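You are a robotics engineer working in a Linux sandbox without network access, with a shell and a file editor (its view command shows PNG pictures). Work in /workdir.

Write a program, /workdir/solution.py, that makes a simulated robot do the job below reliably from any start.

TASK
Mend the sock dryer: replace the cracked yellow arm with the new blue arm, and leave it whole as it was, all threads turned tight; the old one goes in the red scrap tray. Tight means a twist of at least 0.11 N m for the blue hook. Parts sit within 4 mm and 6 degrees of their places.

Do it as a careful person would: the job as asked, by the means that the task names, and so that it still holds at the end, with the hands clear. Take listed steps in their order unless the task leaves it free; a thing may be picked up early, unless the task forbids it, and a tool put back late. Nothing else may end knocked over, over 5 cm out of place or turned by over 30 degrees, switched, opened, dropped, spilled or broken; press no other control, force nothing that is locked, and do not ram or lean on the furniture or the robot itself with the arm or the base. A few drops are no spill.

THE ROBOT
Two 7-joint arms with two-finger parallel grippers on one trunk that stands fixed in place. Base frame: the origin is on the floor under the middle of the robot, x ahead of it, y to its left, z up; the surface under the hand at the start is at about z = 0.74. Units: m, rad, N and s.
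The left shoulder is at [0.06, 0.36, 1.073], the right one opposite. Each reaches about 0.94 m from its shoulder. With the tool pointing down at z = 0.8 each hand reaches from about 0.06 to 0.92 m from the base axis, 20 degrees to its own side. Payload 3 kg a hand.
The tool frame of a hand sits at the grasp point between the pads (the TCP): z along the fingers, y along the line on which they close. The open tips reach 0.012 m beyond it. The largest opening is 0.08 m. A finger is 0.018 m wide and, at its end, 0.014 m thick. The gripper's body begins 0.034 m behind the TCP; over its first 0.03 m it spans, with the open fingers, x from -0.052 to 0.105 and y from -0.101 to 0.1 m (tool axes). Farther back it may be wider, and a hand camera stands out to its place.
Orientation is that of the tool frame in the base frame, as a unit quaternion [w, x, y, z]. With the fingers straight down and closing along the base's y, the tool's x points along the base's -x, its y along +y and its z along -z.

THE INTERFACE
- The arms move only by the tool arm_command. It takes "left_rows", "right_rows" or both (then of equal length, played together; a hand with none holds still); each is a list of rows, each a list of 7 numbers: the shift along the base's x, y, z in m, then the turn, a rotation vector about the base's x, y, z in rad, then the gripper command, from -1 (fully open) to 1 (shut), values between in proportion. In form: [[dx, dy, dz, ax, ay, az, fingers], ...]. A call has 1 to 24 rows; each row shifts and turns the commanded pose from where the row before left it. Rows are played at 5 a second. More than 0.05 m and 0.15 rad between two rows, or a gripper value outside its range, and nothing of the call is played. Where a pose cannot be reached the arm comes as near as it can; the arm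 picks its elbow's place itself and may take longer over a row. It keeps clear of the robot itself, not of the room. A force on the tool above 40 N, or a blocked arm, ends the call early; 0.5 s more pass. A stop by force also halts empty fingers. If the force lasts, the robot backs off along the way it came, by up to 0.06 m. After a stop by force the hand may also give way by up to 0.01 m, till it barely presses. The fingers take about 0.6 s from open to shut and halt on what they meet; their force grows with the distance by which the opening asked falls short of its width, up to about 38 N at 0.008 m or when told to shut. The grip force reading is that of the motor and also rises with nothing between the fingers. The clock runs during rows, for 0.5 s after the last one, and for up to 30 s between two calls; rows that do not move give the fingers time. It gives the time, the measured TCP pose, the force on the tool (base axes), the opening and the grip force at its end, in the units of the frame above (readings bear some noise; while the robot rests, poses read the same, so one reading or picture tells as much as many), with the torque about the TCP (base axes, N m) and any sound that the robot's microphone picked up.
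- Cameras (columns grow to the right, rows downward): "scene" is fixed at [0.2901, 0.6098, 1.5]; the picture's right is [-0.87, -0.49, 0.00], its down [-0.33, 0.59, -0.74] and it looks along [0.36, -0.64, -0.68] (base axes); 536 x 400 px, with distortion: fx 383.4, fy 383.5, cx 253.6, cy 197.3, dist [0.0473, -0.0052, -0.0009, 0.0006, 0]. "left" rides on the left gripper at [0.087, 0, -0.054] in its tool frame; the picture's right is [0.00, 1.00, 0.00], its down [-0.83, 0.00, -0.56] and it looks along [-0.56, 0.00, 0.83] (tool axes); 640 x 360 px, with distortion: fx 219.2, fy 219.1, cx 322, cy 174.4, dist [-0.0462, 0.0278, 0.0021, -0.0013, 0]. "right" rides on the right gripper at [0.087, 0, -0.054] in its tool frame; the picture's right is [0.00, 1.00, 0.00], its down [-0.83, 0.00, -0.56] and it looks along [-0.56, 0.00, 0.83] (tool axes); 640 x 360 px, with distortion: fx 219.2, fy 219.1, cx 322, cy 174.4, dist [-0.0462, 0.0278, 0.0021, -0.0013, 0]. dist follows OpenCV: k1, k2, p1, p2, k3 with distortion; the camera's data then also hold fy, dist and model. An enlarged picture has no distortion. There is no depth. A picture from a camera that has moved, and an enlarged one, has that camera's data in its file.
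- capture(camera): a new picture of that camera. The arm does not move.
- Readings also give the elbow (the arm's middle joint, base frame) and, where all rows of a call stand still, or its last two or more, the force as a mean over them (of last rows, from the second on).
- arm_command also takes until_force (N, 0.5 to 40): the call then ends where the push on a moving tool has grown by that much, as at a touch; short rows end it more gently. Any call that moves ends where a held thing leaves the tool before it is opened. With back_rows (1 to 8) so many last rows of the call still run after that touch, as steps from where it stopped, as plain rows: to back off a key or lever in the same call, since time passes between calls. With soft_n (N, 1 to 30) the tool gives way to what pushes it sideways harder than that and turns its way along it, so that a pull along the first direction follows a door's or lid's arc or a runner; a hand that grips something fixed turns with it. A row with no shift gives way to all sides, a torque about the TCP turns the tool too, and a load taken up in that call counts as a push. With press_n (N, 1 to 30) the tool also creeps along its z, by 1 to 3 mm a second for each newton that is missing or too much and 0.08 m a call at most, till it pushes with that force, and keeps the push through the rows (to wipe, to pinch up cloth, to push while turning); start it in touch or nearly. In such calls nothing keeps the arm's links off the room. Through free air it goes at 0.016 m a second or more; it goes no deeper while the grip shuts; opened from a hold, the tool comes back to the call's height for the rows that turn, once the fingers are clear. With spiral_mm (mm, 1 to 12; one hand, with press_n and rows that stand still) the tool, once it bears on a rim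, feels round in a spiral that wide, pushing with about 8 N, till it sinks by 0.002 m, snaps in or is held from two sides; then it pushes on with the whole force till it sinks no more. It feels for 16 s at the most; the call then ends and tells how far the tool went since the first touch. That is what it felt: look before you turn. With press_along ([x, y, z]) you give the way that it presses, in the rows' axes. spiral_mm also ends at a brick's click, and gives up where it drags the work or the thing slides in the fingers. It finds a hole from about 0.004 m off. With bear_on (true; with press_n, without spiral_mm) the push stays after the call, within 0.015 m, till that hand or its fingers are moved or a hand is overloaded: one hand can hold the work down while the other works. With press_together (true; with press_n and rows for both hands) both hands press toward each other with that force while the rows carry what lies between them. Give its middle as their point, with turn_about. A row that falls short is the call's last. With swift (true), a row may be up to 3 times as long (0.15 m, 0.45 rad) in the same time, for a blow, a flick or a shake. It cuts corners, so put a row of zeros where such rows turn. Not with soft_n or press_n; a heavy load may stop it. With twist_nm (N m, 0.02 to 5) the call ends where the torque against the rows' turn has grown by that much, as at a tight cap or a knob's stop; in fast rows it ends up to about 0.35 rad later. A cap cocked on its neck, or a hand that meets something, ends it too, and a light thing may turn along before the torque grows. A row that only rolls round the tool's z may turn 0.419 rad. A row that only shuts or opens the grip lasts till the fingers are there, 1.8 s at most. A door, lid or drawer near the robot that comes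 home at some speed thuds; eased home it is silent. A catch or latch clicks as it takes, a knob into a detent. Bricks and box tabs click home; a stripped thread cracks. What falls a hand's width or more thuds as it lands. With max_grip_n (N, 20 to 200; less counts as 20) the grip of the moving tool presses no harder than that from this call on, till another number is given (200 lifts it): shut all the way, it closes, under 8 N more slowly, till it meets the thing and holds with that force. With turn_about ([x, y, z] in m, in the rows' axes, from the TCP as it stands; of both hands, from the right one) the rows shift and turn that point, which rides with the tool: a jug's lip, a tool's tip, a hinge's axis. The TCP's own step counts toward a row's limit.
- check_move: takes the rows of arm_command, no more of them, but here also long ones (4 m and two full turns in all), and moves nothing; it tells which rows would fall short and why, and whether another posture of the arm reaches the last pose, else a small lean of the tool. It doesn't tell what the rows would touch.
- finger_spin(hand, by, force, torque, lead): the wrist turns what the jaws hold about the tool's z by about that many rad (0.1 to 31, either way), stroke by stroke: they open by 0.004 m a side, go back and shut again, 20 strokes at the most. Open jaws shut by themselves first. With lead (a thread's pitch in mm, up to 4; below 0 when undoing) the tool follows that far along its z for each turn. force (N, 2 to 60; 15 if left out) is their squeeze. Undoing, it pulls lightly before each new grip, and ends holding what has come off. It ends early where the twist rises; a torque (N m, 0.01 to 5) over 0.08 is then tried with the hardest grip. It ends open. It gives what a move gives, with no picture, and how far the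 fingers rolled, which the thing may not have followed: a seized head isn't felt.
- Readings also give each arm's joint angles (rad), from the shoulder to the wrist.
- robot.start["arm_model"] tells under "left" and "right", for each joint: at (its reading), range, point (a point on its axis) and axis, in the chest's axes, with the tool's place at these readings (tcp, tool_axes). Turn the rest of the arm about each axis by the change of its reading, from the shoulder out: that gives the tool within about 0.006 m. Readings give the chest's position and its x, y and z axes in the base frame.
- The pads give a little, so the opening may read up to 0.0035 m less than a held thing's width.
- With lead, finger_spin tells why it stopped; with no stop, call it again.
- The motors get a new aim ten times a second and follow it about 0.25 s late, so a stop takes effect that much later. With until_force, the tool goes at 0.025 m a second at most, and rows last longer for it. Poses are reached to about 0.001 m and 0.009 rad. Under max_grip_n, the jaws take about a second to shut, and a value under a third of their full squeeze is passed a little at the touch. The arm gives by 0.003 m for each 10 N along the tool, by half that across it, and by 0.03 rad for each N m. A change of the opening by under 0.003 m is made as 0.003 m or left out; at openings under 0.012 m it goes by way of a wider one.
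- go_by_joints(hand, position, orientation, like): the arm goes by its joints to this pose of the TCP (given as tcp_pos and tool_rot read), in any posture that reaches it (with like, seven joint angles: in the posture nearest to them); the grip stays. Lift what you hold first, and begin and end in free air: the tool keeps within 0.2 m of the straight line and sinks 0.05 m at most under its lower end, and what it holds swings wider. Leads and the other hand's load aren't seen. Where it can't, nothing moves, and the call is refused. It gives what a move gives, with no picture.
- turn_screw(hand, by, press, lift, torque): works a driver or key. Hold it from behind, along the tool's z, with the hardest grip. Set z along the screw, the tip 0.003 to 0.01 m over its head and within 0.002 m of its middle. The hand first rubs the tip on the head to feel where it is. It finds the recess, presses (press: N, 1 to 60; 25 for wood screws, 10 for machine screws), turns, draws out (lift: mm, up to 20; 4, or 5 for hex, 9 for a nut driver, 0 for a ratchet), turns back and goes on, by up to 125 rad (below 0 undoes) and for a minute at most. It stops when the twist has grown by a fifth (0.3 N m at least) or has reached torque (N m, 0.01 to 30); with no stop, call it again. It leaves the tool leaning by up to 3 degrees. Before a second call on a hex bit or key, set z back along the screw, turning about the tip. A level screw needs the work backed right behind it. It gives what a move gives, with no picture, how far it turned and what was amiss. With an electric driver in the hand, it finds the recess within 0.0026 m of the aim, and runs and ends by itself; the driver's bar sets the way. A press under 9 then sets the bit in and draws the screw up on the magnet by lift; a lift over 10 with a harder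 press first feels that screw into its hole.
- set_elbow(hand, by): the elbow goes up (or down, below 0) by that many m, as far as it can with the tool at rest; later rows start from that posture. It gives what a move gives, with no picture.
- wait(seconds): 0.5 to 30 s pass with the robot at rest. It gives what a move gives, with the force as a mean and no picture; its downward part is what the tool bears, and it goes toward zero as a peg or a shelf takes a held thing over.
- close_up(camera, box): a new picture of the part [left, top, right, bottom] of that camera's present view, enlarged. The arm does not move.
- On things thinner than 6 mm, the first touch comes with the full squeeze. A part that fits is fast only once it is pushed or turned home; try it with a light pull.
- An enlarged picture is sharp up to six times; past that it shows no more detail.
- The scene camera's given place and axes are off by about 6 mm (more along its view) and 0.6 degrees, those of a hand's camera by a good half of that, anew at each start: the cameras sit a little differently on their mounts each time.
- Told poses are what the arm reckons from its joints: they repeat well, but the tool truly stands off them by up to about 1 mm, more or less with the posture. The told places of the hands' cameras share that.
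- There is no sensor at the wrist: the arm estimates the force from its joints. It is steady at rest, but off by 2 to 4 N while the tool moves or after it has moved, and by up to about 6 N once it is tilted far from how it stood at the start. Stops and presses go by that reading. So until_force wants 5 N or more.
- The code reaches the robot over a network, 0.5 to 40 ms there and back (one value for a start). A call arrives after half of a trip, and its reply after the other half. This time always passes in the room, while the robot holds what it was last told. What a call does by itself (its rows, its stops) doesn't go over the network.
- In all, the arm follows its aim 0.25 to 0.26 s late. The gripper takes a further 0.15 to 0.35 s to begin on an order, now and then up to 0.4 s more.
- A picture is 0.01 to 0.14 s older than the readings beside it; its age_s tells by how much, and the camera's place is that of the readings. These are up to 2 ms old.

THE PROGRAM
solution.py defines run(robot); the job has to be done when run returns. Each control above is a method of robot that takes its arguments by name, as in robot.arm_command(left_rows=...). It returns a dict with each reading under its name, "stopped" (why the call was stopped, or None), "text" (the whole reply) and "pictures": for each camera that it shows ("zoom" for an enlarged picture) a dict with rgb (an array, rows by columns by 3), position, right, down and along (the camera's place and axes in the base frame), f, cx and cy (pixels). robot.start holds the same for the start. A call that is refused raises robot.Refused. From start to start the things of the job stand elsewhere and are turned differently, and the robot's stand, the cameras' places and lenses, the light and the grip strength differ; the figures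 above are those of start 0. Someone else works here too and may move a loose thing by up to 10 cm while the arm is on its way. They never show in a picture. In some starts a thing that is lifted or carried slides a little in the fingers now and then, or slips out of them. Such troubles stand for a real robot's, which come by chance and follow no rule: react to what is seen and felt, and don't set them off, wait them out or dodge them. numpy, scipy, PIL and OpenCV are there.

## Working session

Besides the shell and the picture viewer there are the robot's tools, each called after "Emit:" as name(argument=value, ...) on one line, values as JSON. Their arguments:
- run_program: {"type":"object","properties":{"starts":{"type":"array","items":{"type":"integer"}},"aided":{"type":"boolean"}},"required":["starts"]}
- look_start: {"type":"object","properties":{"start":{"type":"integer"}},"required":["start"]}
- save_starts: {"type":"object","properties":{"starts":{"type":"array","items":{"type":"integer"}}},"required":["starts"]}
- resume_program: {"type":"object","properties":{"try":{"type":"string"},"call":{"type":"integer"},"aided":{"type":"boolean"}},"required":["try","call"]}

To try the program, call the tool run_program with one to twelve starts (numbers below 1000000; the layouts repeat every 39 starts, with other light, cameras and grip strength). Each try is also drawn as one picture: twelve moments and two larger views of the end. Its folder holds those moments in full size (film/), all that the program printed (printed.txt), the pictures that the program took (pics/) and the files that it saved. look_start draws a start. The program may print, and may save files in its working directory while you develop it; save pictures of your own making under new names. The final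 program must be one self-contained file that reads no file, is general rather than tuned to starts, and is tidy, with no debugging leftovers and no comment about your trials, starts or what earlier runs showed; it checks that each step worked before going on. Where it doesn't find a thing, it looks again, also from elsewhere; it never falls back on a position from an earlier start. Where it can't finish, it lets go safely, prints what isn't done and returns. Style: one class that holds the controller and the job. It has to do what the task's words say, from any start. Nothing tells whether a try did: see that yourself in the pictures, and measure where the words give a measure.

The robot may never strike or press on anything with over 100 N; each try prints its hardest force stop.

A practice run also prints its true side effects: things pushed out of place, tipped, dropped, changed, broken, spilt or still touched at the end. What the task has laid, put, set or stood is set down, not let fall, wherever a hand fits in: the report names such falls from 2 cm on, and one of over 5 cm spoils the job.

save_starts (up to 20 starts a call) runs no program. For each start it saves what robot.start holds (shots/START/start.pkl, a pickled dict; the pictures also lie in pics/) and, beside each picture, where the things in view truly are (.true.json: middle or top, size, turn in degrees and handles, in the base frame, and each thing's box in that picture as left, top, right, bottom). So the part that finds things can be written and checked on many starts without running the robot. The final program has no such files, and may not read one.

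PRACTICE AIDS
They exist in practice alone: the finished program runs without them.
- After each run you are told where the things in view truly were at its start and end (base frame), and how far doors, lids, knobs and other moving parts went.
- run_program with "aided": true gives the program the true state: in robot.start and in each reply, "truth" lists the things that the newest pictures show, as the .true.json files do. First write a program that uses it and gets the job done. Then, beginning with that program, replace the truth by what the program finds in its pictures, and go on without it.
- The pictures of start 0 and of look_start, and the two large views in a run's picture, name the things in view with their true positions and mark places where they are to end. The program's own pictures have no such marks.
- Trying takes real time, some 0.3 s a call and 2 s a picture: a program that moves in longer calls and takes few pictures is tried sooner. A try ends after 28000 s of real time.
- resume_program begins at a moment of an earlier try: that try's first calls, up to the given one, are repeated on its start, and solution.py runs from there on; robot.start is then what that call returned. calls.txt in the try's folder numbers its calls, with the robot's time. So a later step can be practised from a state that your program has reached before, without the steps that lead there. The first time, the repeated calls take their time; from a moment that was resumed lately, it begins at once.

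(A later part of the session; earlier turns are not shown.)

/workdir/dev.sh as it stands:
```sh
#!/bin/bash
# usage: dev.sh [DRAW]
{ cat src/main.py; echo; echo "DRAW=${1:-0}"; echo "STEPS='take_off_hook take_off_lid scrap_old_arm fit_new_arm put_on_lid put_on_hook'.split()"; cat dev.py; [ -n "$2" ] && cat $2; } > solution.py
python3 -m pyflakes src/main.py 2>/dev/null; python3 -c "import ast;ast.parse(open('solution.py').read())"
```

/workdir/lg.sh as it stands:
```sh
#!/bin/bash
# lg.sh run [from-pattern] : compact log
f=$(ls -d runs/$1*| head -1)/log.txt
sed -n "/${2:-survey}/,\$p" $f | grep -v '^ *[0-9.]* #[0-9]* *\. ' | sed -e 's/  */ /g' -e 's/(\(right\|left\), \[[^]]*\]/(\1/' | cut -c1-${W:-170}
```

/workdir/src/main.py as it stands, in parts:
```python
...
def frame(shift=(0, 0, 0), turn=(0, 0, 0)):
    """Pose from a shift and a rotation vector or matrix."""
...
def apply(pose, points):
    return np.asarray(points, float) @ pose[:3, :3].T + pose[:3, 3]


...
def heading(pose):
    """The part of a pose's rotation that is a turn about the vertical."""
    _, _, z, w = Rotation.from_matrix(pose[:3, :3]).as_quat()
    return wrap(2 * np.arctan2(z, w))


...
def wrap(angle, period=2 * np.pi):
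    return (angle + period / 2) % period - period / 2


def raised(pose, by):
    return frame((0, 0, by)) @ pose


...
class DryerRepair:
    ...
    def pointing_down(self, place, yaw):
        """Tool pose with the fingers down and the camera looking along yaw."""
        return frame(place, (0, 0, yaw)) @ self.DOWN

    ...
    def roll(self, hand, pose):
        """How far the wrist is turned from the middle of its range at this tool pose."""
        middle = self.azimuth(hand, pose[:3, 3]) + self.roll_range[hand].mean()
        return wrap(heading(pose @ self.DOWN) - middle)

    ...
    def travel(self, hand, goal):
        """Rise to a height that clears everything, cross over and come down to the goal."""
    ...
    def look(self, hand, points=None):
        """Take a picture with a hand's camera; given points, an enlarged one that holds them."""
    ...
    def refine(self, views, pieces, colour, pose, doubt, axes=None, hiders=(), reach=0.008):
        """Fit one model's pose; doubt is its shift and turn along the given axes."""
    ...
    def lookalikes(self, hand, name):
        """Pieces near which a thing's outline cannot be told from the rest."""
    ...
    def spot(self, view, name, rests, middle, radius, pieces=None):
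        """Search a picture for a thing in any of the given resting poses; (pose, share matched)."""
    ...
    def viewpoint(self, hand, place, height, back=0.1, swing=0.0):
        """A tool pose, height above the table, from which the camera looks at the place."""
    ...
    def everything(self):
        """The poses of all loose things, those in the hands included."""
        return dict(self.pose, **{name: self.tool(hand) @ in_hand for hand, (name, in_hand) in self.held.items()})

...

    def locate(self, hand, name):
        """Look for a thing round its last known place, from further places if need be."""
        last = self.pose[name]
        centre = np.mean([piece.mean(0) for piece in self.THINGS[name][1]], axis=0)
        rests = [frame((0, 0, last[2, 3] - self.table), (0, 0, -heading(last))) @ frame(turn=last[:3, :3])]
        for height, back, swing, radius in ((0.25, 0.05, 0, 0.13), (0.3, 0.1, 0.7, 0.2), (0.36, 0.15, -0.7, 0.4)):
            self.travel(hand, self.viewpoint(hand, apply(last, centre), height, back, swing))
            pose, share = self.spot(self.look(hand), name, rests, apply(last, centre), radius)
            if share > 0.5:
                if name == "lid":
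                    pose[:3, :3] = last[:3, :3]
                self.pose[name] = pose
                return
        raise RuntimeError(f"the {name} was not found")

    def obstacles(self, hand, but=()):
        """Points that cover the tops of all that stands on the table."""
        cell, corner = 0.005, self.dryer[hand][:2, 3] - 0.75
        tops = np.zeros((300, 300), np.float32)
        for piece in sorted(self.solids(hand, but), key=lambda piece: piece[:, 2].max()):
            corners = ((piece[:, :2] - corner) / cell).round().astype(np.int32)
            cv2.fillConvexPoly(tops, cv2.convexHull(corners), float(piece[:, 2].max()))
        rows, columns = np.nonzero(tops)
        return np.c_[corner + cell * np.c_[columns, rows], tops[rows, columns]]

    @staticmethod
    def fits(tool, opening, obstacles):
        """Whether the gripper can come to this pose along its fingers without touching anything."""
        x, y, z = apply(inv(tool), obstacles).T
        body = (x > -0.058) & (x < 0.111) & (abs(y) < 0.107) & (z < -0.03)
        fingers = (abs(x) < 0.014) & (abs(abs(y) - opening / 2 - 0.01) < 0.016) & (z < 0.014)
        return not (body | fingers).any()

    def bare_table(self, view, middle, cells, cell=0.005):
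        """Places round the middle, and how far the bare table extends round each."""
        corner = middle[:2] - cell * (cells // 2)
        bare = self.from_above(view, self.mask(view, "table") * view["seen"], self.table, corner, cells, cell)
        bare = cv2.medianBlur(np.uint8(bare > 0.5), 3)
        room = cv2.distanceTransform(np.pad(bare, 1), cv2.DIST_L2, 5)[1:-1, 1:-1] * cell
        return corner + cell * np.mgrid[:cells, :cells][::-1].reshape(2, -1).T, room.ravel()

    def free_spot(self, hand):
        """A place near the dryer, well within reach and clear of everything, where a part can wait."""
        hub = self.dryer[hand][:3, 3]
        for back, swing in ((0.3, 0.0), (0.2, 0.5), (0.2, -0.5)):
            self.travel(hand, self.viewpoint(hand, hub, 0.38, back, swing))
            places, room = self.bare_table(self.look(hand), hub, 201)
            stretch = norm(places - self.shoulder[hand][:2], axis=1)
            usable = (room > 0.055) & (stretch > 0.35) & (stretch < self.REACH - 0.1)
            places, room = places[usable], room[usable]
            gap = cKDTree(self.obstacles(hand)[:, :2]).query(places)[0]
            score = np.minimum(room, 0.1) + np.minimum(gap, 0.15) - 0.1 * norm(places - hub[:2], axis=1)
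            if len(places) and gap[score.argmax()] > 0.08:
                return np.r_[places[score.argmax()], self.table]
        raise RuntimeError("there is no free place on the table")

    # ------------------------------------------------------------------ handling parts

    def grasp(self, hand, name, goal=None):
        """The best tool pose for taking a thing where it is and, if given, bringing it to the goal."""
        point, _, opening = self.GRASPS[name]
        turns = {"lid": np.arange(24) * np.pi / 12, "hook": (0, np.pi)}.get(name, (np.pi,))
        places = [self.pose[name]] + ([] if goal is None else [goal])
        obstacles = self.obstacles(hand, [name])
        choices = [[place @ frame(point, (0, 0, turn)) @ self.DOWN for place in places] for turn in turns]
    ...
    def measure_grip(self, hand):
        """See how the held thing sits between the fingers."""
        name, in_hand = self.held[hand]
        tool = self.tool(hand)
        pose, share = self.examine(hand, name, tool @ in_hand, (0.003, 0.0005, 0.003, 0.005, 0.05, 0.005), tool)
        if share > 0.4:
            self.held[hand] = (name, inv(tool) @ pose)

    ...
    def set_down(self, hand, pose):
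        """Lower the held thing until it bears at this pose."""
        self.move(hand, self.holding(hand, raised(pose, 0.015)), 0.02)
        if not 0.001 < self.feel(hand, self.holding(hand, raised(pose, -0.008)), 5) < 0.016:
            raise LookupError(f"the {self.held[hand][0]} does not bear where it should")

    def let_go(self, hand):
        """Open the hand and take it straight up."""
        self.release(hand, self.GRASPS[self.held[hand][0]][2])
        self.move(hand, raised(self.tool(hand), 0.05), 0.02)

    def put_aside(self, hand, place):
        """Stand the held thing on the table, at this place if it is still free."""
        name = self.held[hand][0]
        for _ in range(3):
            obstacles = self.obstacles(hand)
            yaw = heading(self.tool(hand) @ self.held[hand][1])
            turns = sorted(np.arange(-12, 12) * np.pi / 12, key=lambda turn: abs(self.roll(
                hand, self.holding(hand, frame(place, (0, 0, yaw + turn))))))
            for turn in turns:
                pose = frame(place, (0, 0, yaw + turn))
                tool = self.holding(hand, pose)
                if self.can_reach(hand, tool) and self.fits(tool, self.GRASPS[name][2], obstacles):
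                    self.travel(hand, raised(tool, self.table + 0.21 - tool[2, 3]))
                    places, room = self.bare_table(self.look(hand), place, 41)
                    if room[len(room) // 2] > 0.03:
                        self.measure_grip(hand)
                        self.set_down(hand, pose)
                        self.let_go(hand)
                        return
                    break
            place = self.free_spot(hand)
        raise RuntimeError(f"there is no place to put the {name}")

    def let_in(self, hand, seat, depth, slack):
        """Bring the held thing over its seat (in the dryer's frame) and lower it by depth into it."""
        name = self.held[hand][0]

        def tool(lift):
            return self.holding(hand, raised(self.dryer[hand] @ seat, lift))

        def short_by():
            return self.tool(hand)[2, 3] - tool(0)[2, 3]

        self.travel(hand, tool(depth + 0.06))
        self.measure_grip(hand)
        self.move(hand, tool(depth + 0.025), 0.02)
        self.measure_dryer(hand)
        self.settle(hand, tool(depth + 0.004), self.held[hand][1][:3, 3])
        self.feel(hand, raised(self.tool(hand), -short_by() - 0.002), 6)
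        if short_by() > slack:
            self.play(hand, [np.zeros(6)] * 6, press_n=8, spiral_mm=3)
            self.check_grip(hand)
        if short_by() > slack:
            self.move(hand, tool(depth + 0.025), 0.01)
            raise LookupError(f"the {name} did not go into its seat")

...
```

Emit:
run_program(starts=[1,2,4,5,6,12,13,7], aided=true)

```text
start 1: the program ran to its end; ended at 324 s after 215 calls; force stops 0; side effects: dryer arm is still touched; picture: runs/022_start1/film.png
truly, at the start (base frame, m): blue arm middle [0.68, -0.145, 0.785], turned -90.0 degrees; blue arm middle [0.762, -0.097, 0.785], turned -30.0 degrees; blue arm middle [0.762, -0.003, 0.785], turned 30.0 degrees; blue arm middle [0.68, 0.044, 0.785], turned 90.0 degrees; blue arm middle [0.673, -0.38, 0.797], turned 0.0 degrees; blue arm middle [0.598, -0.097, 0.785], turned -150.0 degrees; hub lid middle [0.68, -0.05, 0.83], turned -90.0 degrees; blue hook middle [0.68, -0.05, 0.882], turned -90.0 degrees; cracked yellow arm middle [0.598, -0.003, 0.785], turned 150.0 degrees; scrap tray top [0.68, 0.29, 0.744], turned -90.0 degrees; red scrap tray middle [0.68, 0.29, 0.755], turned -90.0 degrees
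truly, at the end (base frame, m): blue arm middle [0.68, -0.145, 0.784], turned -90.0 degrees; blue arm middle [0.762, -0.097, 0.784], turned -30.0 degrees; blue arm middle [0.762, -0.003, 0.784], turned 30.0 degrees; blue arm middle [0.68, 0.044, 0.784], turned 90.0 degrees; blue arm middle [0.605, -0.006, 0.851], turned -31.0 degrees; blue arm middle [0.598, -0.097, 0.784], turned -150.0 degrees; hub lid middle [0.495, 0.13, 0.749], turned 162.0 degrees; blue hook middle [0.518, -0.266, 0.783], turned -124.0 degrees; cracked yellow arm middle [0.676, 0.262, 0.749], turned 174.0 degrees; scrap tray top [0.68, 0.29, 0.744], turned -90.0 degrees; red scrap tray middle [0.68, 0.29, 0.755], turned -90.0 degrees; leaflet middle [0.997, -0.028, 0.873], turned -75.0 degrees
the new arm did not go into its seat; trying again
the new arm did not go into its seat; trying again
the new arm did not go into its seat; trying again
CRASH RuntimeError('it failed again and again')

start 2: the program ran to its end; ended at 321 s after 219 calls; force stops 0; side effects: dryer arm is still touched; picture: runs/022_start2/film.png
truly, at the start (base frame, m): blue arm middle [0.73, -0.195, 0.785], turned -90.0 degrees; blue arm middle [0.812, -0.147, 0.785], turned -30.0 degrees; blue arm middle [0.812, -0.053, 0.785], turned 30.0 degrees; blue arm middle [0.73, -0.005, 0.785], turned 90.0 degrees; blue arm middle [0.723, -0.43, 0.797], turned 0.0 degrees; blue arm middle [0.648, -0.147, 0.785], turned -150.0 degrees; hub lid middle [0.73, -0.1, 0.83], turned -90.0 degrees; blue hook middle [0.73, -0.1, 0.882], turned -90.0 degrees; cracked yellow arm middle [0.648, -0.053, 0.785], turned 150.0 degrees; scrap tray top [0.73, 0.24, 0.744], turned -90.0 degrees
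truly, at the end (base frame, m): blue arm middle [0.73, -0.194, 0.784], turned -90.0 degrees; blue arm middle [0.812, -0.147, 0.784], turned -30.0 degrees; blue arm middle [0.812, -0.053, 0.784], turned 30.0 degrees; blue arm middle [0.73, -0.006, 0.784], turned 90.0 degrees; blue arm middle [0.657, -0.058, 0.848], turned -30.0 degrees; blue arm middle [0.648, -0.147, 0.784], turned -150.0 degrees; blue hook middle [0.569, -0.311, 0.783], turned -129.0 degrees; cracked yellow arm middle [0.728, 0.206, 0.749], turned 177.0 degrees; scrap tray top [0.73, 0.24, 0.744], turned -90.0 degrees; red scrap tray middle [0.73, 0.24, 0.755], turned -90.0 degrees; leaflet middle [1.079, -0.055, 0.873], turned -77.0 degrees
the new arm did not go into its seat; trying again
the new arm did not go into its seat; trying again
the new arm did not go into its seat; trying again
CRASH RuntimeError('it failed again and again')

start 4: the program ran to its end; ended at 351 s after 222 calls; force stops 0; side effects: dryer arm is still touched; picture: runs/022_start4/film.png
truly, at the start (base frame, m): blue arm middle [0.68, -0.145, 0.785], turned -90.0 degrees; blue arm middle [0.762, -0.097, 0.785], turned -30.0 degrees; blue arm middle [0.762, -0.003, 0.785], turned 30.0 degrees; blue arm middle [0.68, 0.045, 0.785], turned 90.0 degrees; blue arm middle [0.673, -0.38, 0.797], turned 0.0 degrees; blue arm middle [0.598, -0.097, 0.785], turned -150.0 degrees; hub lid middle [0.68, -0.05, 0.83], turned -90.0 degrees; blue hook middle [0.68, -0.05, 0.882], turned -90.0 degrees; cracked yellow arm middle [0.598, -0.003, 0.785], turned 150.0 degrees; scrap tray top [0.68, 0.29, 0.744], turned -90.0 degrees
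truly, at the end (base frame, m): blue arm middle [0.68, -0.144, 0.784], turned -90.0 degrees; blue arm middle [0.762, -0.097, 0.784], turned -30.0 degrees; blue arm middle [0.762, -0.003, 0.784], turned 30.0 degrees; blue arm middle [0.68, 0.044, 0.784], turned 90.0 degrees; blue arm middle [0.602, -0.005, 0.853], turned -30.0 degrees; blue arm middle [0.598, -0.097, 0.784], turned -150.0 degrees; hub lid middle [0.494, 0.13, 0.749], turned 162.0 degrees; blue hook middle [0.515, -0.262, 0.783], turned -123.0 degrees; cracked yellow arm middle [0.678, 0.255, 0.749], turned 176.0 degrees; scrap tray top [0.68, 0.29, 0.744], turned -90.0 degrees; red scrap tray middle [0.68, 0.29, 0.755], turned -90.0 degrees; leaflet middle [0.996, 0.026, 0.873], turned -104.0 degrees
the new arm did not go into its seat; trying again
the new arm did not go into its seat; trying again
the new arm did not go into its seat; trying again
CRASH RuntimeError('it failed again and again')

start 5: the program ran to its end; ended at 182 s after 125 calls; force stops 0; side effects: dryer lid is still touched; picture: runs/022_start5/film.png
truly, at the start (base frame, m): blue arm middle [0.73, -0.095, 0.785], turned -90.0 degrees; blue arm middle [0.812, -0.047, 0.785], turned -30.0 degrees; blue arm middle [0.812, 0.047, 0.785], turned 30.0 degrees; blue arm middle [0.73, 0.094, 0.785], turned 90.0 degrees; blue arm middle [0.723, -0.33, 0.797], turned 0.0 degrees; blue arm middle [0.648, -0.047, 0.785], turned -150.0 degrees; hub lid middle [0.73, 0.0, 0.83], turned -90.0 degrees; blue hook middle [0.73, 0.0, 0.882], turned -90.0 degrees; cracked yellow arm middle [0.648, 0.047, 0.785], turned 150.0 degrees; scrap tray top [0.73, 0.34, 0.744], turned -90.0 degrees; red scrap tray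 middle [0.73, 0.34, 0.755], turned -90.0 degrees
truly, at the end (base frame, m): blue arm middle [0.73, -0.095, 0.784], turned -90.0 degrees; blue arm middle [0.812, -0.047, 0.784], turned -30.0 degrees; blue arm middle [0.812, 0.047, 0.784], turned 30.0 degrees; blue arm middle [0.73, 0.094, 0.784], turned 90.0 degrees; blue arm middle [0.723, -0.33, 0.797], turned 0.0 degrees; blue arm middle [0.648, -0.047, 0.784], turned -150.0 degrees; hub lid middle [0.465, -0.142, 1.108], turned -137.0 degrees; blue hook middle [0.569, -0.21, 0.783], turned -122.0 degrees; cracked yellow arm middle [0.648, 0.047, 0.784], turned 150.0 degrees; scrap tray top [0.73, 0.34, 0.744], turned -90.0 degrees
CRASH RuntimeError('there is no place to put the lid')

start 6: the program ran to its end; ended at 347 s after 226 calls; force stops 0; side effects: dryer arm is still touched; picture: runs/022_start6/film.png
truly, at the start (base frame, m): blue arm middle [0.78, -0.195, 0.785], turned -90.0 degrees; blue arm middle [0.862, -0.147, 0.785], turned -30.0 degrees; blue arm middle [0.862, -0.053, 0.785], turned 30.0 degrees; blue arm middle [0.78, -0.005, 0.785], turned 90.0 degrees; blue arm middle [0.773, -0.43, 0.797], turned 0.0 degrees; blue arm middle [0.698, -0.147, 0.785], turned -150.0 degrees; hub lid middle [0.78, -0.1, 0.83], turned -90.0 degrees; blue hook middle [0.78, -0.1, 0.882], turned -90.0 degrees; cracked yellow arm middle [0.698, -0.053, 0.785], turned 150.0 degrees; scrap tray top [0.78, 0.24, 0.744], turned -90.0 degrees; red scrap tray middle [0.78, 0.24, 0.755], turned -90.0 degrees
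truly, at the end (base frame, m): blue arm middle [0.78, -0.194, 0.784], turned -90.0 degrees; blue arm middle [0.862, -0.147, 0.784], turned -30.0 degrees; blue arm middle [0.862, -0.053, 0.784], turned 30.0 degrees; blue arm middle [0.78, -0.006, 0.784], turned 90.0 degrees; blue arm middle [0.699, -0.055, 0.846], turned -30.0 degrees; blue arm middle [0.698, -0.147, 0.784], turned -150.0 degrees; hub lid middle [0.582, -0.544, 0.749], turned -119.0 degrees; blue hook middle [0.621, -0.31, 0.783], turned -130.0 degrees; cracked yellow arm middle [0.777, 0.208, 0.749], turned 174.0 degrees; scrap tray top [0.78, 0.24, 0.744], turned -90.0 degrees; red scrap tray middle [0.78, 0.24, 0.755], turned -90.0 degrees
the new arm did not go into its seat; trying again
the new arm did not go into its seat; trying again
the new arm did not go into its seat; trying again
CRASH RuntimeError('it failed again and again')

start 12: the program ran to its end; ended at 333 s after 217 calls; force stops 0; side effects: dryer arm is still touched; picture: runs/022_start12/film.png
truly, at the start (base frame, m): blue arm middle [0.73, -0.245, 0.785], turned -90.0 degrees; blue arm middle [0.812, -0.197, 0.785], turned -30.0 degrees; blue arm middle [0.812, -0.103, 0.785], turned 30.0 degrees; blue arm middle [0.73, -0.056, 0.785], turned 90.0 degrees; blue arm middle [0.723, -0.48, 0.797], turned 0.0 degrees; blue arm middle [0.648, -0.197, 0.785], turned -150.0 degrees; hub lid middle [0.73, -0.15, 0.83], turned -90.0 degrees; blue hook middle [0.73, -0.15, 0.882], turned -90.0 degrees; cracked yellow arm middle [0.648, -0.103, 0.785], turned 150.0 degrees; scrap tray top [0.73, 0.19, 0.744], turned -90.0 degrees; red scrap tray middle [0.73, 0.19, 0.755], turned -90.0 degrees
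truly, at the end (base frame, m): blue arm middle [0.73, -0.245, 0.784], turned -90.0 degrees; blue arm middle [0.812, -0.197, 0.784], turned -30.0 degrees; blue arm middle [0.812, -0.103, 0.784], turned 30.0 degrees; blue arm middle [0.73, -0.056, 0.784], turned 90.0 degrees; blue arm middle [0.651, -0.105, 0.849], turned -29.0 degrees; blue arm middle [0.648, -0.197, 0.784], turned -150.0 degrees; hub lid middle [0.555, 0.035, 0.749], turned -178.0 degrees; blue hook middle [0.57, -0.36, 0.783], turned -133.0 degrees; cracked yellow arm middle [0.728, 0.156, 0.749], turned 174.0 degrees; scrap tray top [0.73, 0.19, 0.744], turned -90.0 degrees; red scrap tray middle [0.73, 0.19, 0.755], turned -90.0 degrees; leaflet middle [1.01, -0.138, 0.873], turned -88.0 degrees
the new arm did not go into its seat; trying again
the new arm did not go into its seat; trying again
the new arm did not go into its seat; trying again
CRASH RuntimeError('it failed again and again')

start 13: the program ran to its end; ended at 188 s after 130 calls; force stops 0; side effects: dryer lid is still touched; picture: runs/022_start13/film.png
truly, at the start (base frame, m): blue arm middle [0.78, -0.045, 0.785], turned -90.0 degrees; blue arm middle [0.862, 0.003, 0.785], turned -30.0 degrees; blue arm middle [0.862, 0.097, 0.785], turned 30.0 degrees; blue arm middle [0.78, 0.144, 0.785], turned 90.0 degrees; blue arm middle [0.773, -0.28, 0.797], turned 0.0 degrees; blue arm middle [0.698, 0.003, 0.785], turned -150.0 degrees; hub lid middle [0.78, 0.05, 0.83], turned -90.0 degrees; blue hook middle [0.78, 0.05, 0.882], turned -90.0 degrees; cracked yellow arm middle [0.698, 0.097, 0.785], turned 150.0 degrees; scrap tray top [0.78, 0.39, 0.744], turned -90.0 degrees; red scrap tray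 middle [0.78, 0.39, 0.755], turned -90.0 degrees
truly, at the end (base frame, m): blue arm middle [0.78, -0.045, 0.784], turned -90.0 degrees; blue arm middle [0.862, 0.003, 0.784], turned -30.0 degrees; blue arm middle [0.862, 0.097, 0.784], turned 30.0 degrees; blue arm middle [0.78, 0.144, 0.784], turned 90.0 degrees; blue arm middle [0.773, -0.28, 0.797], turned 0.0 degrees; blue arm middle [0.698, 0.003, 0.784], turned -150.0 degrees; hub lid middle [0.504, 0.168, 1.108], turned -38.0 degrees; blue hook middle [0.614, 0.227, 0.783], turned -54.0 degrees; cracked yellow arm middle [0.698, 0.097, 0.784], turned 150.0 degrees; scrap tray top [0.78, 0.39, 0.744], turned -90.0 degrees
CRASH RuntimeError('there is no place to put the lid')

start 7: the program ran to its end; ended at 343 s after 226 calls; force stops 0; side effects: dryer arm is still touched; picture: runs/022_start7/film.png
truly, at the start (base frame, m): blue arm middle [0.68, -0.045, 0.785], turned -90.0 degrees; blue arm middle [0.762, 0.003, 0.785], turned -30.0 degrees; blue arm middle [0.762, 0.097, 0.785], turned 30.0 degrees; blue arm middle [0.68, 0.144, 0.785], turned 90.0 degrees; blue arm middle [0.673, -0.28, 0.797], turned 0.0 degrees; blue arm middle [0.598, 0.003, 0.785], turned -150.0 degrees; hub lid middle [0.68, 0.05, 0.83], turned -90.0 degrees; blue hook middle [0.68, 0.05, 0.882], turned -90.0 degrees; cracked yellow arm middle [0.598, 0.097, 0.785], turned 150.0 degrees; scrap tray top [0.68, 0.39, 0.744], turned -90.0 degrees
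truly, at the end (base frame, m): blue arm middle [0.68, -0.045, 0.784], turned -90.0 degrees; blue arm middle [0.762, 0.003, 0.784], turned -30.0 degrees; blue arm middle [0.762, 0.097, 0.784], turned 30.0 degrees; blue arm middle [0.68, 0.144, 0.784], turned 90.0 degrees; blue arm middle [0.602, 0.094, 0.848], turned -30.0 degrees; blue arm middle [0.598, 0.003, 0.784], turned -150.0 degrees; hub lid middle [0.51, 0.235, 0.749], turned -74.0 degrees; blue hook middle [0.51, -0.164, 0.783], turned -102.0 degrees; cracked yellow arm middle [0.679, 0.358, 0.749], turned 176.0 degrees; scrap tray top [0.68, 0.39, 0.744], turned -90.0 degrees; red scrap tray middle [0.68, 0.39, 0.755], turned -90.0 degrees; leaflet middle [1.0, 0.085, 0.873], turned -81.0 degrees
the new arm did not go into its seat; trying again
the new arm did not go into its seat; trying again
the new arm did not go into its seat; trying again
CRASH RuntimeError('it failed again and again')
```

```bash
cd /workdir && ./lg.sh 022_start5 take_off_lid | head -30; ls runs/022_start5/pics | tail -12; for r in runs/022_*; do echo $r $(grep -c 'slipped' $r/log.txt) $(grep 'grip change' $r/log.txt | sed -e 's/.*frame) //' -e 's/ now.*//' | tr '\n' ' '); done
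```

```text
 159.9 #110 > take_off_lid()
 159.9 #110 > free_spot(right)
 163.5 #113 TRUTH blue hook [0.569, -0.21, 0.783] -122.0 0
 163.5 #113 < free_spot = [ 5.456e-01 -7.000e-04 7.390e-01] 
 163.5 #113 > pick_up(right, lid)
 170.1 #117 < settle(right) = None tcp [730.7 -0.5 870.7 | 75.5 0.3 0.1] F[-1.7, 0.7, -1.6] M[-0.11, 0.18, -0.04] op 0.054
 172.6 #118 < feel(right) = 0.0003 tcp [730.4 -0.5 840.6 | 74.9 -0.3 -0.2] F[-2.4, -1.7, 0.6] M[0.27, -0.01, 0.02] op 0.054
 177.8 #120 < feel(right, 15) = 0.0007 tcp [730.6 -0.8 880.1 | 74.9 -0.3 -0.2] F[1.1, -1.6, -1.1] M[0.11, 0.15, -0.12] op 0.0311
 177.8 #120 > put_aside(right)
 177.8 #120 > free_spot(right)
 181.9 #123 TRUTH blue arm [0.73, -0.095, 0.784] -90.0 1
 181.9 #123 TRUTH blue arm [0.812, -0.047, 0.784] -30.0 1
 181.9 #123 TRUTH blue arm [0.812, 0.047, 0.784] 30.0 1
 181.9 #123 TRUTH blue arm [0.73, 0.094, 0.784] 90.0 1
 181.9 #123 TRUTH blue arm [0.648, -0.047, 0.784] -150.0 1
 181.9 #123 TRUTH hub lid [0.465, -0.143, 1.109] -137.0 0
 181.9 #123 TRUTH cracked yellow arm [0.648, 0.047, 0.784] 150.0 1
 181.9 #123 < free_spot = [ 5.456e-01 -7.000e-04 7.390e-01] 
 181.9 #123 > free_spot(right)
 181.9 #124 TRUTH hub lid [0.465, -0.142, 1.109] -137.0 0
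 181.9 #124 < free_spot = [ 5.456e-01 -7.000e-04 7.390e-01] 
 181.9 #124 > free_spot(right)
 181.9 #125 < free_spot = [ 5.456e-01 -7.000e-04 7.390e-01] 
 181.9 #125 ! put_aside RuntimeError('there is no place to put the lid')
 181.9 #125 ! take_off_lid RuntimeError('there is no place to put the lid')
 181.9 #125 Traceback (most recent call last):
 File "solution.py", line 1219, in run
 try: j.run()
 ~~~~~^^
 File "solution.py", line 1113, in run
128_right.json
128_right.png
129_zoom.json
129_zoom.png
138_right.json
138_right.png
150_right.json
150_right.png
151_right.json
151_right.png
152_right.json
152_right.png
runs/022_start1 0 [-1.1 -0.6 1.3 | -0.1 0.2 -0.1] [0.1 -0.0 -0.0 | -0.0 -0.1 -0.2] [-1.1 -0.4 0.6 | -0.1 2.1 0.1] [-0.5 -0.2 11.8 | -0.2 0.8 -0.0] [1.6 -0.3 3.0 | 0.1 -8.1 -0.0] [0.5 0.0 1.6 | -0.3 -6.1 0.1]
runs/022_start12 0 [-0.7 -0.0 -1.0 | 0.0 0.4 0.0] [-0.0 -0.1 -0.1 | -0.0 -0.1 -0.1] [-0.5 -0.2 0.8 | -0.4 0.1 0.2] [-1.5 0.3 1.6 | -0.0 0.4 0.0] [2.1 -0.2 1.6 | -0.1 -8.8 0.0] [-0.5 -0.1 0.4 | -0.1 -4.4 0.0]
runs/022_start13 0 [-1.1 -0.1 1.8 | -0.0 -0.7 -0.2]
runs/022_start2 0 [-0.6 0.2 0.5 | 0.0 1.6 -0.1] [0.0 0.2 0.1 | 0.0 -0.0 -0.1] [0.1 -0.0 0.9 | -0.1 -0.0 -0.0] [-1.6 -0.1 2.4 | 0.1 0.3 0.0] [1.7 0.0 0.6 | -0.1 -9.4 0.0] [-0.5 -0.2 0.7 | -0.0 -5.5 0.0]
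runs/022_start4 0 [-0.9 -0.1 -0.0 | 0.0 -2.9 0.1] [-1.6 -0.1 -0.1 | -0.0 0.2 0.1] [1.2 -0.2 0.4 | -0.1 2.0 0.2] [-1.7 0.1 6.8 | -0.1 1.4 0.0] [2.2 -0.1 2.1 | -0.2 -9.6 0.0] [-0.1 -0.0 0.3 | 0.1 -6.4 -0.0]
runs/022_start5 0 [0.1 -0.4 -0.5 | -0.0 0.3 0.1]
runs/022_start6 0 [1.0 0.1 -0.1 | -0.0 -0.7 -0.3] [0.3 -0.3 -0.1 | -0.0 0.1 0.2] [-3.0 -0.4 1.1 | -0.2 2.6 0.5] [-1.8 -0.0 1.8 | 0.0 0.3 0.0] [1.2 -0.2 1.2 | -0.6 -9.0 0.1] [-0.6 0.0 0.8 | -0.2 -5.6 0.1]
runs/022_start7 0 [2.6 -0.1 0.4 | -0.1 -2.4 -0.2] [0.1 0.3 -0.6 | -0.0 0.1 -0.1] [-0.2 -0.2 0.8 | -0.1 2.5 0.0] [-1.7 -0.0 1.7 | -0.0 0.7 -0.0] [1.4 -0.3 1.9 | 0.3 -8.7 -0.1] [-1.1 -0.1 1.1 | -0.6 -4.0 0.1]
```

```bash
cd /workdir && python3 - <<'E'
s=open('src/main.py').read()
def swap(a,b,new):
    global s
    i=s.index(a); j=s.index(b,i); s=s[:i]+new+s[j:]
swap('    def free_spot(self, hand):','    # ------------------------------------------------------------------ handling parts','''    def free_spot(self, hand, name):
        """The tool pose for standing a part on the table, well within reach and clear of everything."""
        hub = self.dryer[hand][:3, 3]
        point, _, opening = self.GRASPS[name]
        for back, swing in ((0.3, 0.0), (0.2, 0.5), (0.2, -0.5)):
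            self.travel(hand, self.viewpoint(hand, hub, 0.38, back, swing))
            places, room = self.bare_table(self.look(hand), hub, 201)
            obstacles = self.obstacles(hand)
            gap = cKDTree(obstacles[:, :2]).query(places)[0]
            stretch = norm(places - self.shoulder[hand][:2], axis=1)
            score = np.minimum(room, 0.1) + np.minimum(gap, 0.15) - 0.1 * norm(places - hub[:2], axis=1)
            usable = np.flatnonzero((room > 0.055) & (gap > 0.08) & (stretch > 0.35) & (stretch < self.REACH - 0.1))
            for place in places[usable[np.argsort(-score[usable])][:2000:10]]:
                tools = [self.pointing_down(np.r_[place, self.table + point[2]], yaw)
                         for yaw in np.arange(12) * np.pi / 6]
                for tool in sorted(tools, key=lambda tool: abs(self.roll(hand, tool)))[:8]:
                    if self.fits(tool, opening, obstacles, 0.02):
                        return tool
        raise RuntimeError("there is no free place on the table")

''')
swap('    def fits(tool, opening, obstacles):','    def bare_table','''    def fits(tool, opening, obstacles, margin=0.006):
        """Whether the gripper can come to this pose along its fingers without touching anything."""
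        x, y, z = apply(inv(tool), obstacles).T
        body = (x > -0.052 - margin) & (x < 0.105 + margin) & (abs(y) < 0.101 + margin) & (z < -0.03)
        fingers = (abs(x) < 0.008 + margin) & (abs(abs(y) - opening / 2 - 0.01) < 0.01 + margin) & (z < 0.014)
        return not (body | fingers).any()

''')
swap('    def put_aside(self, hand, place):','    def let_in(','''    def put_aside(self, hand, tool):
        """Stand the held thing on the table with the tool at this pose, if the place is still free."""
        name = self.held[hand][0]
        for _ in range(3):
            self.travel(hand, raised(tool, self.table + 0.25 - tool[2, 3]))
            _, room = self.bare_table(self.look(hand), tool[:3, 3], 41)
            if room[len(room) // 2] > 0.03:
                self.measure_grip(hand)
                yaw = heading(tool @ self.held[hand][1])
                self.set_down(hand, frame(np.r_[tool[:2, 3], self.table], (0, 0, yaw)))
                self.let_go(hand)
                return
            tool = self.free_spot(hand, name)
        raise RuntimeError(f"there is no place to put the {name}")

''')
s=s.replace('''        place = self.free_spot(hand)
        if hand not in self.held:
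            if self.hook_seat''','''        place = self.free_spot(hand, "hook")
        if hand not in self.held:
            if self.hook_seat''').replace('place = self.free_spot(hand)\n','place = self.free_spot(hand, "lid")\n')
s=s.replace('''            pose, share = self.spot(self.look(hand), name, rests, apply(last, centre), radius)
            if share > 0.5:
                if name == "lid":
                    pose[:3, :3] = last[:3, :3]
''','''            pose, share = self.spot(self.look(hand), name, rests, apply(last, centre), radius)
            if share > 0.5:
                turn = wrap(heading(pose) - heading(last), 0.001 if name == "lid" else np.pi)
                pose = frame(apply(pose, centre), (0, 0, heading(last) + turn - heading(pose))) @ frame(-apply(pose, centre)) @ pose
''')
open('src/main.py','w').write(s)
E
./dev.sh 2
```

```text
(no output)
```

Emit:
run_program(starts=[1,13,5], aided=true)

```text
start 1: the program ran to its end; ended at 279 s after 177 calls; force stops 0; side effects: none; picture: runs/023_start1/film.png
truly, at the start (base frame, m): blue arm middle [0.68, -0.145, 0.785], turned -90.0 degrees; blue arm middle [0.762, -0.097, 0.785], turned -30.0 degrees; blue arm middle [0.762, -0.003, 0.785], turned 30.0 degrees; blue arm middle [0.68, 0.044, 0.785], turned 90.0 degrees; blue arm middle [0.673, -0.38, 0.797], turned 0.0 degrees; blue arm middle [0.598, -0.097, 0.785], turned -150.0 degrees; hub lid middle [0.68, -0.05, 0.83], turned -90.0 degrees; blue hook middle [0.68, -0.05, 0.882], turned -90.0 degrees; cracked yellow arm middle [0.598, -0.003, 0.785], turned 150.0 degrees; scrap tray top [0.68, 0.29, 0.744], turned -90.0 degrees; red scrap tray middle [0.68, 0.29, 0.755], turned -90.0 degrees
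truly, at the end (base frame, m): blue arm middle [0.68, -0.145, 0.784], turned -90.0 degrees; blue arm middle [0.762, -0.097, 0.784], turned -30.0 degrees; blue arm middle [0.762, -0.003, 0.784], turned 30.0 degrees; blue arm middle [0.68, 0.044, 0.784], turned 90.0 degrees; blue arm middle [0.673, -0.38, 0.797], turned 0.0 degrees; blue arm middle [0.598, -0.097, 0.784], turned -150.0 degrees; hub lid middle [0.509, -0.48, 0.749], turned -134.0 degrees; blue hook middle [0.52, -0.266, 0.783], turned -120.0 degrees; cracked yellow arm middle [0.674, 0.26, 0.749], turned 176.0 degrees; scrap tray top [0.68, 0.29, 0.744], turned -90.0 degrees; leaflet middle [0.997, -0.028, 0.873], turned -75.0 degrees
the new arm is not where it was; trying again
the new arm is not where it was; trying again
the new arm is not where it was; trying again
CRASH RuntimeError('it failed again and again')

start 13: the program ran to its end; ended at 279 s after 182 calls; force stops 0; side effects: none; picture: runs/023_start13/film.png
truly, at the start (base frame, m): blue arm middle [0.78, -0.045, 0.785], turned -90.0 degrees; blue arm middle [0.862, 0.003, 0.785], turned -30.0 degrees; blue arm middle [0.862, 0.097, 0.785], turned 30.0 degrees; blue arm middle [0.78, 0.144, 0.785], turned 90.0 degrees; blue arm middle [0.773, -0.28, 0.797], turned 0.0 degrees; blue arm middle [0.698, 0.003, 0.785], turned -150.0 degrees; hub lid middle [0.78, 0.05, 0.83], turned -90.0 degrees; blue hook middle [0.78, 0.05, 0.882], turned -90.0 degrees; cracked yellow arm middle [0.698, 0.097, 0.785], turned 150.0 degrees; scrap tray top [0.78, 0.39, 0.744], turned -90.0 degrees; red scrap tray middle [0.78, 0.39, 0.755], turned -90.0 degrees
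truly, at the end (base frame, m): blue arm middle [0.78, -0.045, 0.784], turned -90.0 degrees; blue arm middle [0.862, 0.003, 0.784], turned -30.0 degrees; blue arm middle [0.862, 0.097, 0.784], turned 30.0 degrees; blue arm middle [0.78, 0.144, 0.784], turned 90.0 degrees; blue arm middle [0.773, -0.28, 0.797], turned 0.0 degrees; blue arm middle [0.698, 0.003, 0.784], turned -150.0 degrees; hub lid middle [0.59, 0.339, 0.749], turned -74.0 degrees; blue hook middle [0.615, 0.225, 0.783], turned -60.0 degrees; cracked yellow arm middle [0.776, 0.362, 0.749], turned 179.0 degrees; scrap tray top [0.78, 0.39, 0.744], turned -90.0 degrees; leaflet middle [1.118, 0.024, 0.873], turned -75.0 degrees
the new arm is not where it was; trying again
the new arm is not where it was; trying again
the new arm is not where it was; trying again
CRASH RuntimeError('it failed again and again')

start 5: the program ran to its end; ended at 274 s after 177 calls; force stops 0; side effects: none; picture: runs/023_start5/film.png
truly, at the start (base frame, m): blue arm middle [0.73, -0.095, 0.785], turned -90.0 degrees; blue arm middle [0.812, -0.047, 0.785], turned -30.0 degrees; blue arm middle [0.812, 0.047, 0.785], turned 30.0 degrees; blue arm middle [0.73, 0.094, 0.785], turned 90.0 degrees; blue arm middle [0.723, -0.33, 0.797], turned 0.0 degrees; blue arm middle [0.648, -0.047, 0.785], turned -150.0 degrees; hub lid middle [0.73, 0.0, 0.83], turned -90.0 degrees; blue hook middle [0.73, 0.0, 0.882], turned -90.0 degrees; cracked yellow arm middle [0.648, 0.047, 0.785], turned 150.0 degrees; scrap tray top [0.73, 0.34, 0.744], turned -90.0 degrees; red scrap tray middle [0.73, 0.34, 0.755], turned -90.0 degrees
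truly, at the end (base frame, m): blue arm middle [0.73, -0.095, 0.784], turned -90.0 degrees; blue arm middle [0.812, -0.047, 0.784], turned -30.0 degrees; blue arm middle [0.812, 0.047, 0.784], turned 30.0 degrees; blue arm middle [0.73, 0.094, 0.784], turned 90.0 degrees; blue arm middle [0.723, -0.33, 0.797], turned 0.0 degrees; blue arm middle [0.648, -0.047, 0.784], turned -150.0 degrees; hub lid middle [0.576, -0.436, 0.749], turned -135.0 degrees; blue hook middle [0.571, -0.211, 0.783], turned -120.0 degrees; cracked yellow arm middle [0.728, 0.309, 0.749], turned 175.0 degrees; scrap tray top [0.73, 0.34, 0.744], turned -90.0 degrees; leaflet middle [1.065, -0.122, 0.873], turned -109.0 degrees
the new arm is not where it was; trying again
the new arm is not where it was; trying again
the new arm is not where it was; trying again
CRASH RuntimeError('it failed again and again')
```

```bash
cd /workdir && ./lg.sh 023_start1/ fit_new_arm 2>/dev/null| head -8; sed -n '/fit_new_arm/,$p' runs/023_start1/log.txt | grep -v ' \. ' | head -8 | cut -c1-150; sed -n '/fit_new_arm/,$p' runs/022_start1/log.txt | grep -v ' \. ' | head -8 | cut -c1-150
```

```text
 235.2 #155  > fit_new_arm()
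 239.7 #157    > locate(right, new arm)
 242.1 #159         TRUTH cracked yellow arm [0.674, 0.26, 0.749] 176.0 90
 242.1 #159      < spot() = ([749.9 -379.9 832.1 | -179.9 -0.0 0.0], 1.0000) 
 242.1 #159    > pick_up(right, new arm, [666.2 -42.0 820.3 | 150.0 0.0 0.0])
 250.4 #163      < examine() = ([665.6 -379.8 832.4 | 0.1 -0.0 0.0], 0.3826) 
 250.4 #163    ! pick_up LookupError('the new arm is not where it was')
 250.4 #163  ! fit_new_arm LookupError('the new arm is not where it was')
 237.3 #156  > fit_new_arm()
 241.7 #158    > locate(right, new arm)
 244.1 #160         TRUTH cracked yellow arm [0.676, 0.262, 0.749] 174.0 90
 244.1 #160      < spot() = ([750.3 -379.5 832.0 | -179.8 -0.0 0.0], 1.0000) 
 244.1 #160    > pick_up(right, new arm, [666.1 -41.7 821.2 | 150.1 0.0 -0.0])
 248.4 #164      < examine() = ([753.1 -380.1 832.2 | -180.0 -0.1 0.1], 0.9247) 
 252.1 #169      < settle(right, [676.1 -380.1 858.3 | -180.0 -0.1 -179.9]) = None tcp [676.2 -380.3 858.0 | 0.0 0.0 -0.1] F[-0.2, 0.2, 1.9] M[-0.02, 
 254.7 #170      < feel(right, [676.1 -380.1 828.3 | -180.0 -0.1 -179.9]) = 0.0005 tcp [676.5 -380.2 828.6 | 0.1 0.0 -0.1] F[0.5, -0.9, 2.8] M[0.14, -
```

```bash
cd /workdir && python3 - <<'E'
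s=open('src/main.py').read()
def swap(a,b,new):
    global s
    i=s.index(a); j=s.index(b,i); s=s[:i]+new+s[j:]
swap('    def locate(self, hand, name):','    def obstacles(','''    def locate(self, hand, name):
        """Look for a thing at and round its last known place, from further places if need be."""
        last = self.pose[name]
        colour, pieces, _ = self.THINGS[name]
        centre = apply(last, np.mean([piece.mean(0) for piece in pieces], axis=0))
        rests = [frame((0, 0, last[2, 3] - self.table), (0, 0, -heading(last))) @ frame(turn=last[:3, :3])]
        for height, back, swing, radius in ((0.25, 0.05, 0, 0.13), (0.3, 0.1, 0.7, 0.2), (0.36, 0.15, -0.7, 0.4)):
            self.travel(hand, self.viewpoint(hand, centre, height, back, swing))
            view = self.look(hand)
            pose, share = self.refine([view], pieces, colour, last, (0.004, 0.004, 0.001, 0.01, 0.01, 0.05),
                                      frame(centre), self.lookalikes(hand, name))
            if share < 0.7:
                pose, share = self.spot(view, name, rests, centre, radius)
            if share > 0.5:
                if name == "lid":
                    pose[:3, :3] = last[:3, :3]
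                self.pose[name] = pose
                return
        raise RuntimeError(f"the {name} was not found")

''')
open('src/main.py','w').write(s)
E
./dev.sh 2
```

```text
(no output)
```

Emit:
run_program(starts=[1,13], aided=true)

```text
start 1: the program ran to its end; ended at 452 s after 290 calls; force stops 0; side effects: none; picture: runs/024_start1/film.png
truly, at the start (base frame, m): blue arm middle [0.68, -0.145, 0.785], turned -90.0 degrees; blue arm middle [0.762, -0.097, 0.785], turned -30.0 degrees; blue arm middle [0.762, -0.003, 0.785], turned 30.0 degrees; blue arm middle [0.68, 0.044, 0.785], turned 90.0 degrees; blue arm middle [0.673, -0.38, 0.797], turned 0.0 degrees; blue arm middle [0.598, -0.097, 0.785], turned -150.0 degrees; hub lid middle [0.68, -0.05, 0.83], turned -90.0 degrees; blue hook middle [0.68, -0.05, 0.882], turned -90.0 degrees; cracked yellow arm middle [0.598, -0.003, 0.785], turned 150.0 degrees; scrap tray top [0.68, 0.29, 0.744], turned -90.0 degrees; red scrap tray middle [0.68, 0.29, 0.755], turned -90.0 degrees
truly, at the end (base frame, m): blue arm middle [0.68, -0.145, 0.785], turned -90.0 degrees; blue arm middle [0.762, -0.097, 0.785], turned -30.0 degrees; blue arm middle [0.762, -0.003, 0.785], turned 30.0 degrees; blue arm middle [0.68, 0.044, 0.785], turned 90.0 degrees; blue arm middle [0.598, -0.003, 0.785], turned 150.0 degrees; blue arm middle [0.598, -0.097, 0.785], turned -150.0 degrees; hub lid middle [0.679, -0.049, 0.83], turned -95.0 degrees; blue hook middle [0.68, -0.05, 0.882], turned -88.0 degrees; cracked yellow arm middle [0.678, 0.262, 0.749], turned 173.0 degrees; scrap tray top [0.68, 0.289, 0.744], turned -90.0 degrees

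start 13: the program ran to its end; ended at 447 s after 289 calls; force stops 0; side effects: none; picture: runs/024_start13/film.png
truly, at the start (base frame, m): blue arm middle [0.78, -0.045, 0.785], turned -90.0 degrees; blue arm middle [0.862, 0.003, 0.785], turned -30.0 degrees; blue arm middle [0.862, 0.097, 0.785], turned 30.0 degrees; blue arm middle [0.78, 0.144, 0.785], turned 90.0 degrees; blue arm middle [0.773, -0.28, 0.797], turned 0.0 degrees; blue arm middle [0.698, 0.003, 0.785], turned -150.0 degrees; hub lid middle [0.78, 0.05, 0.83], turned -90.0 degrees; blue hook middle [0.78, 0.05, 0.882], turned -90.0 degrees; cracked yellow arm middle [0.698, 0.097, 0.785], turned 150.0 degrees; scrap tray top [0.78, 0.39, 0.744], turned -90.0 degrees; red scrap tray middle [0.78, 0.39, 0.755], turned -90.0 degrees
truly, at the end (base frame, m): blue arm middle [0.78, -0.045, 0.785], turned -90.0 degrees; blue arm middle [0.862, 0.003, 0.785], turned -30.0 degrees; blue arm middle [0.862, 0.097, 0.785], turned 30.0 degrees; blue arm middle [0.78, 0.144, 0.785], turned 90.0 degrees; blue arm middle [0.698, 0.098, 0.785], turned 150.0 degrees; blue arm middle [0.698, 0.003, 0.785], turned -150.0 degrees; hub lid middle [0.781, 0.049, 0.83], turned -90.0 degrees; blue hook middle [0.78, 0.05, 0.882], turned -85.0 degrees; cracked yellow arm middle [0.778, 0.362, 0.749], turned 174.0 degrees; scrap tray top [0.78, 0.39, 0.744], turned -90.0 degrees
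```

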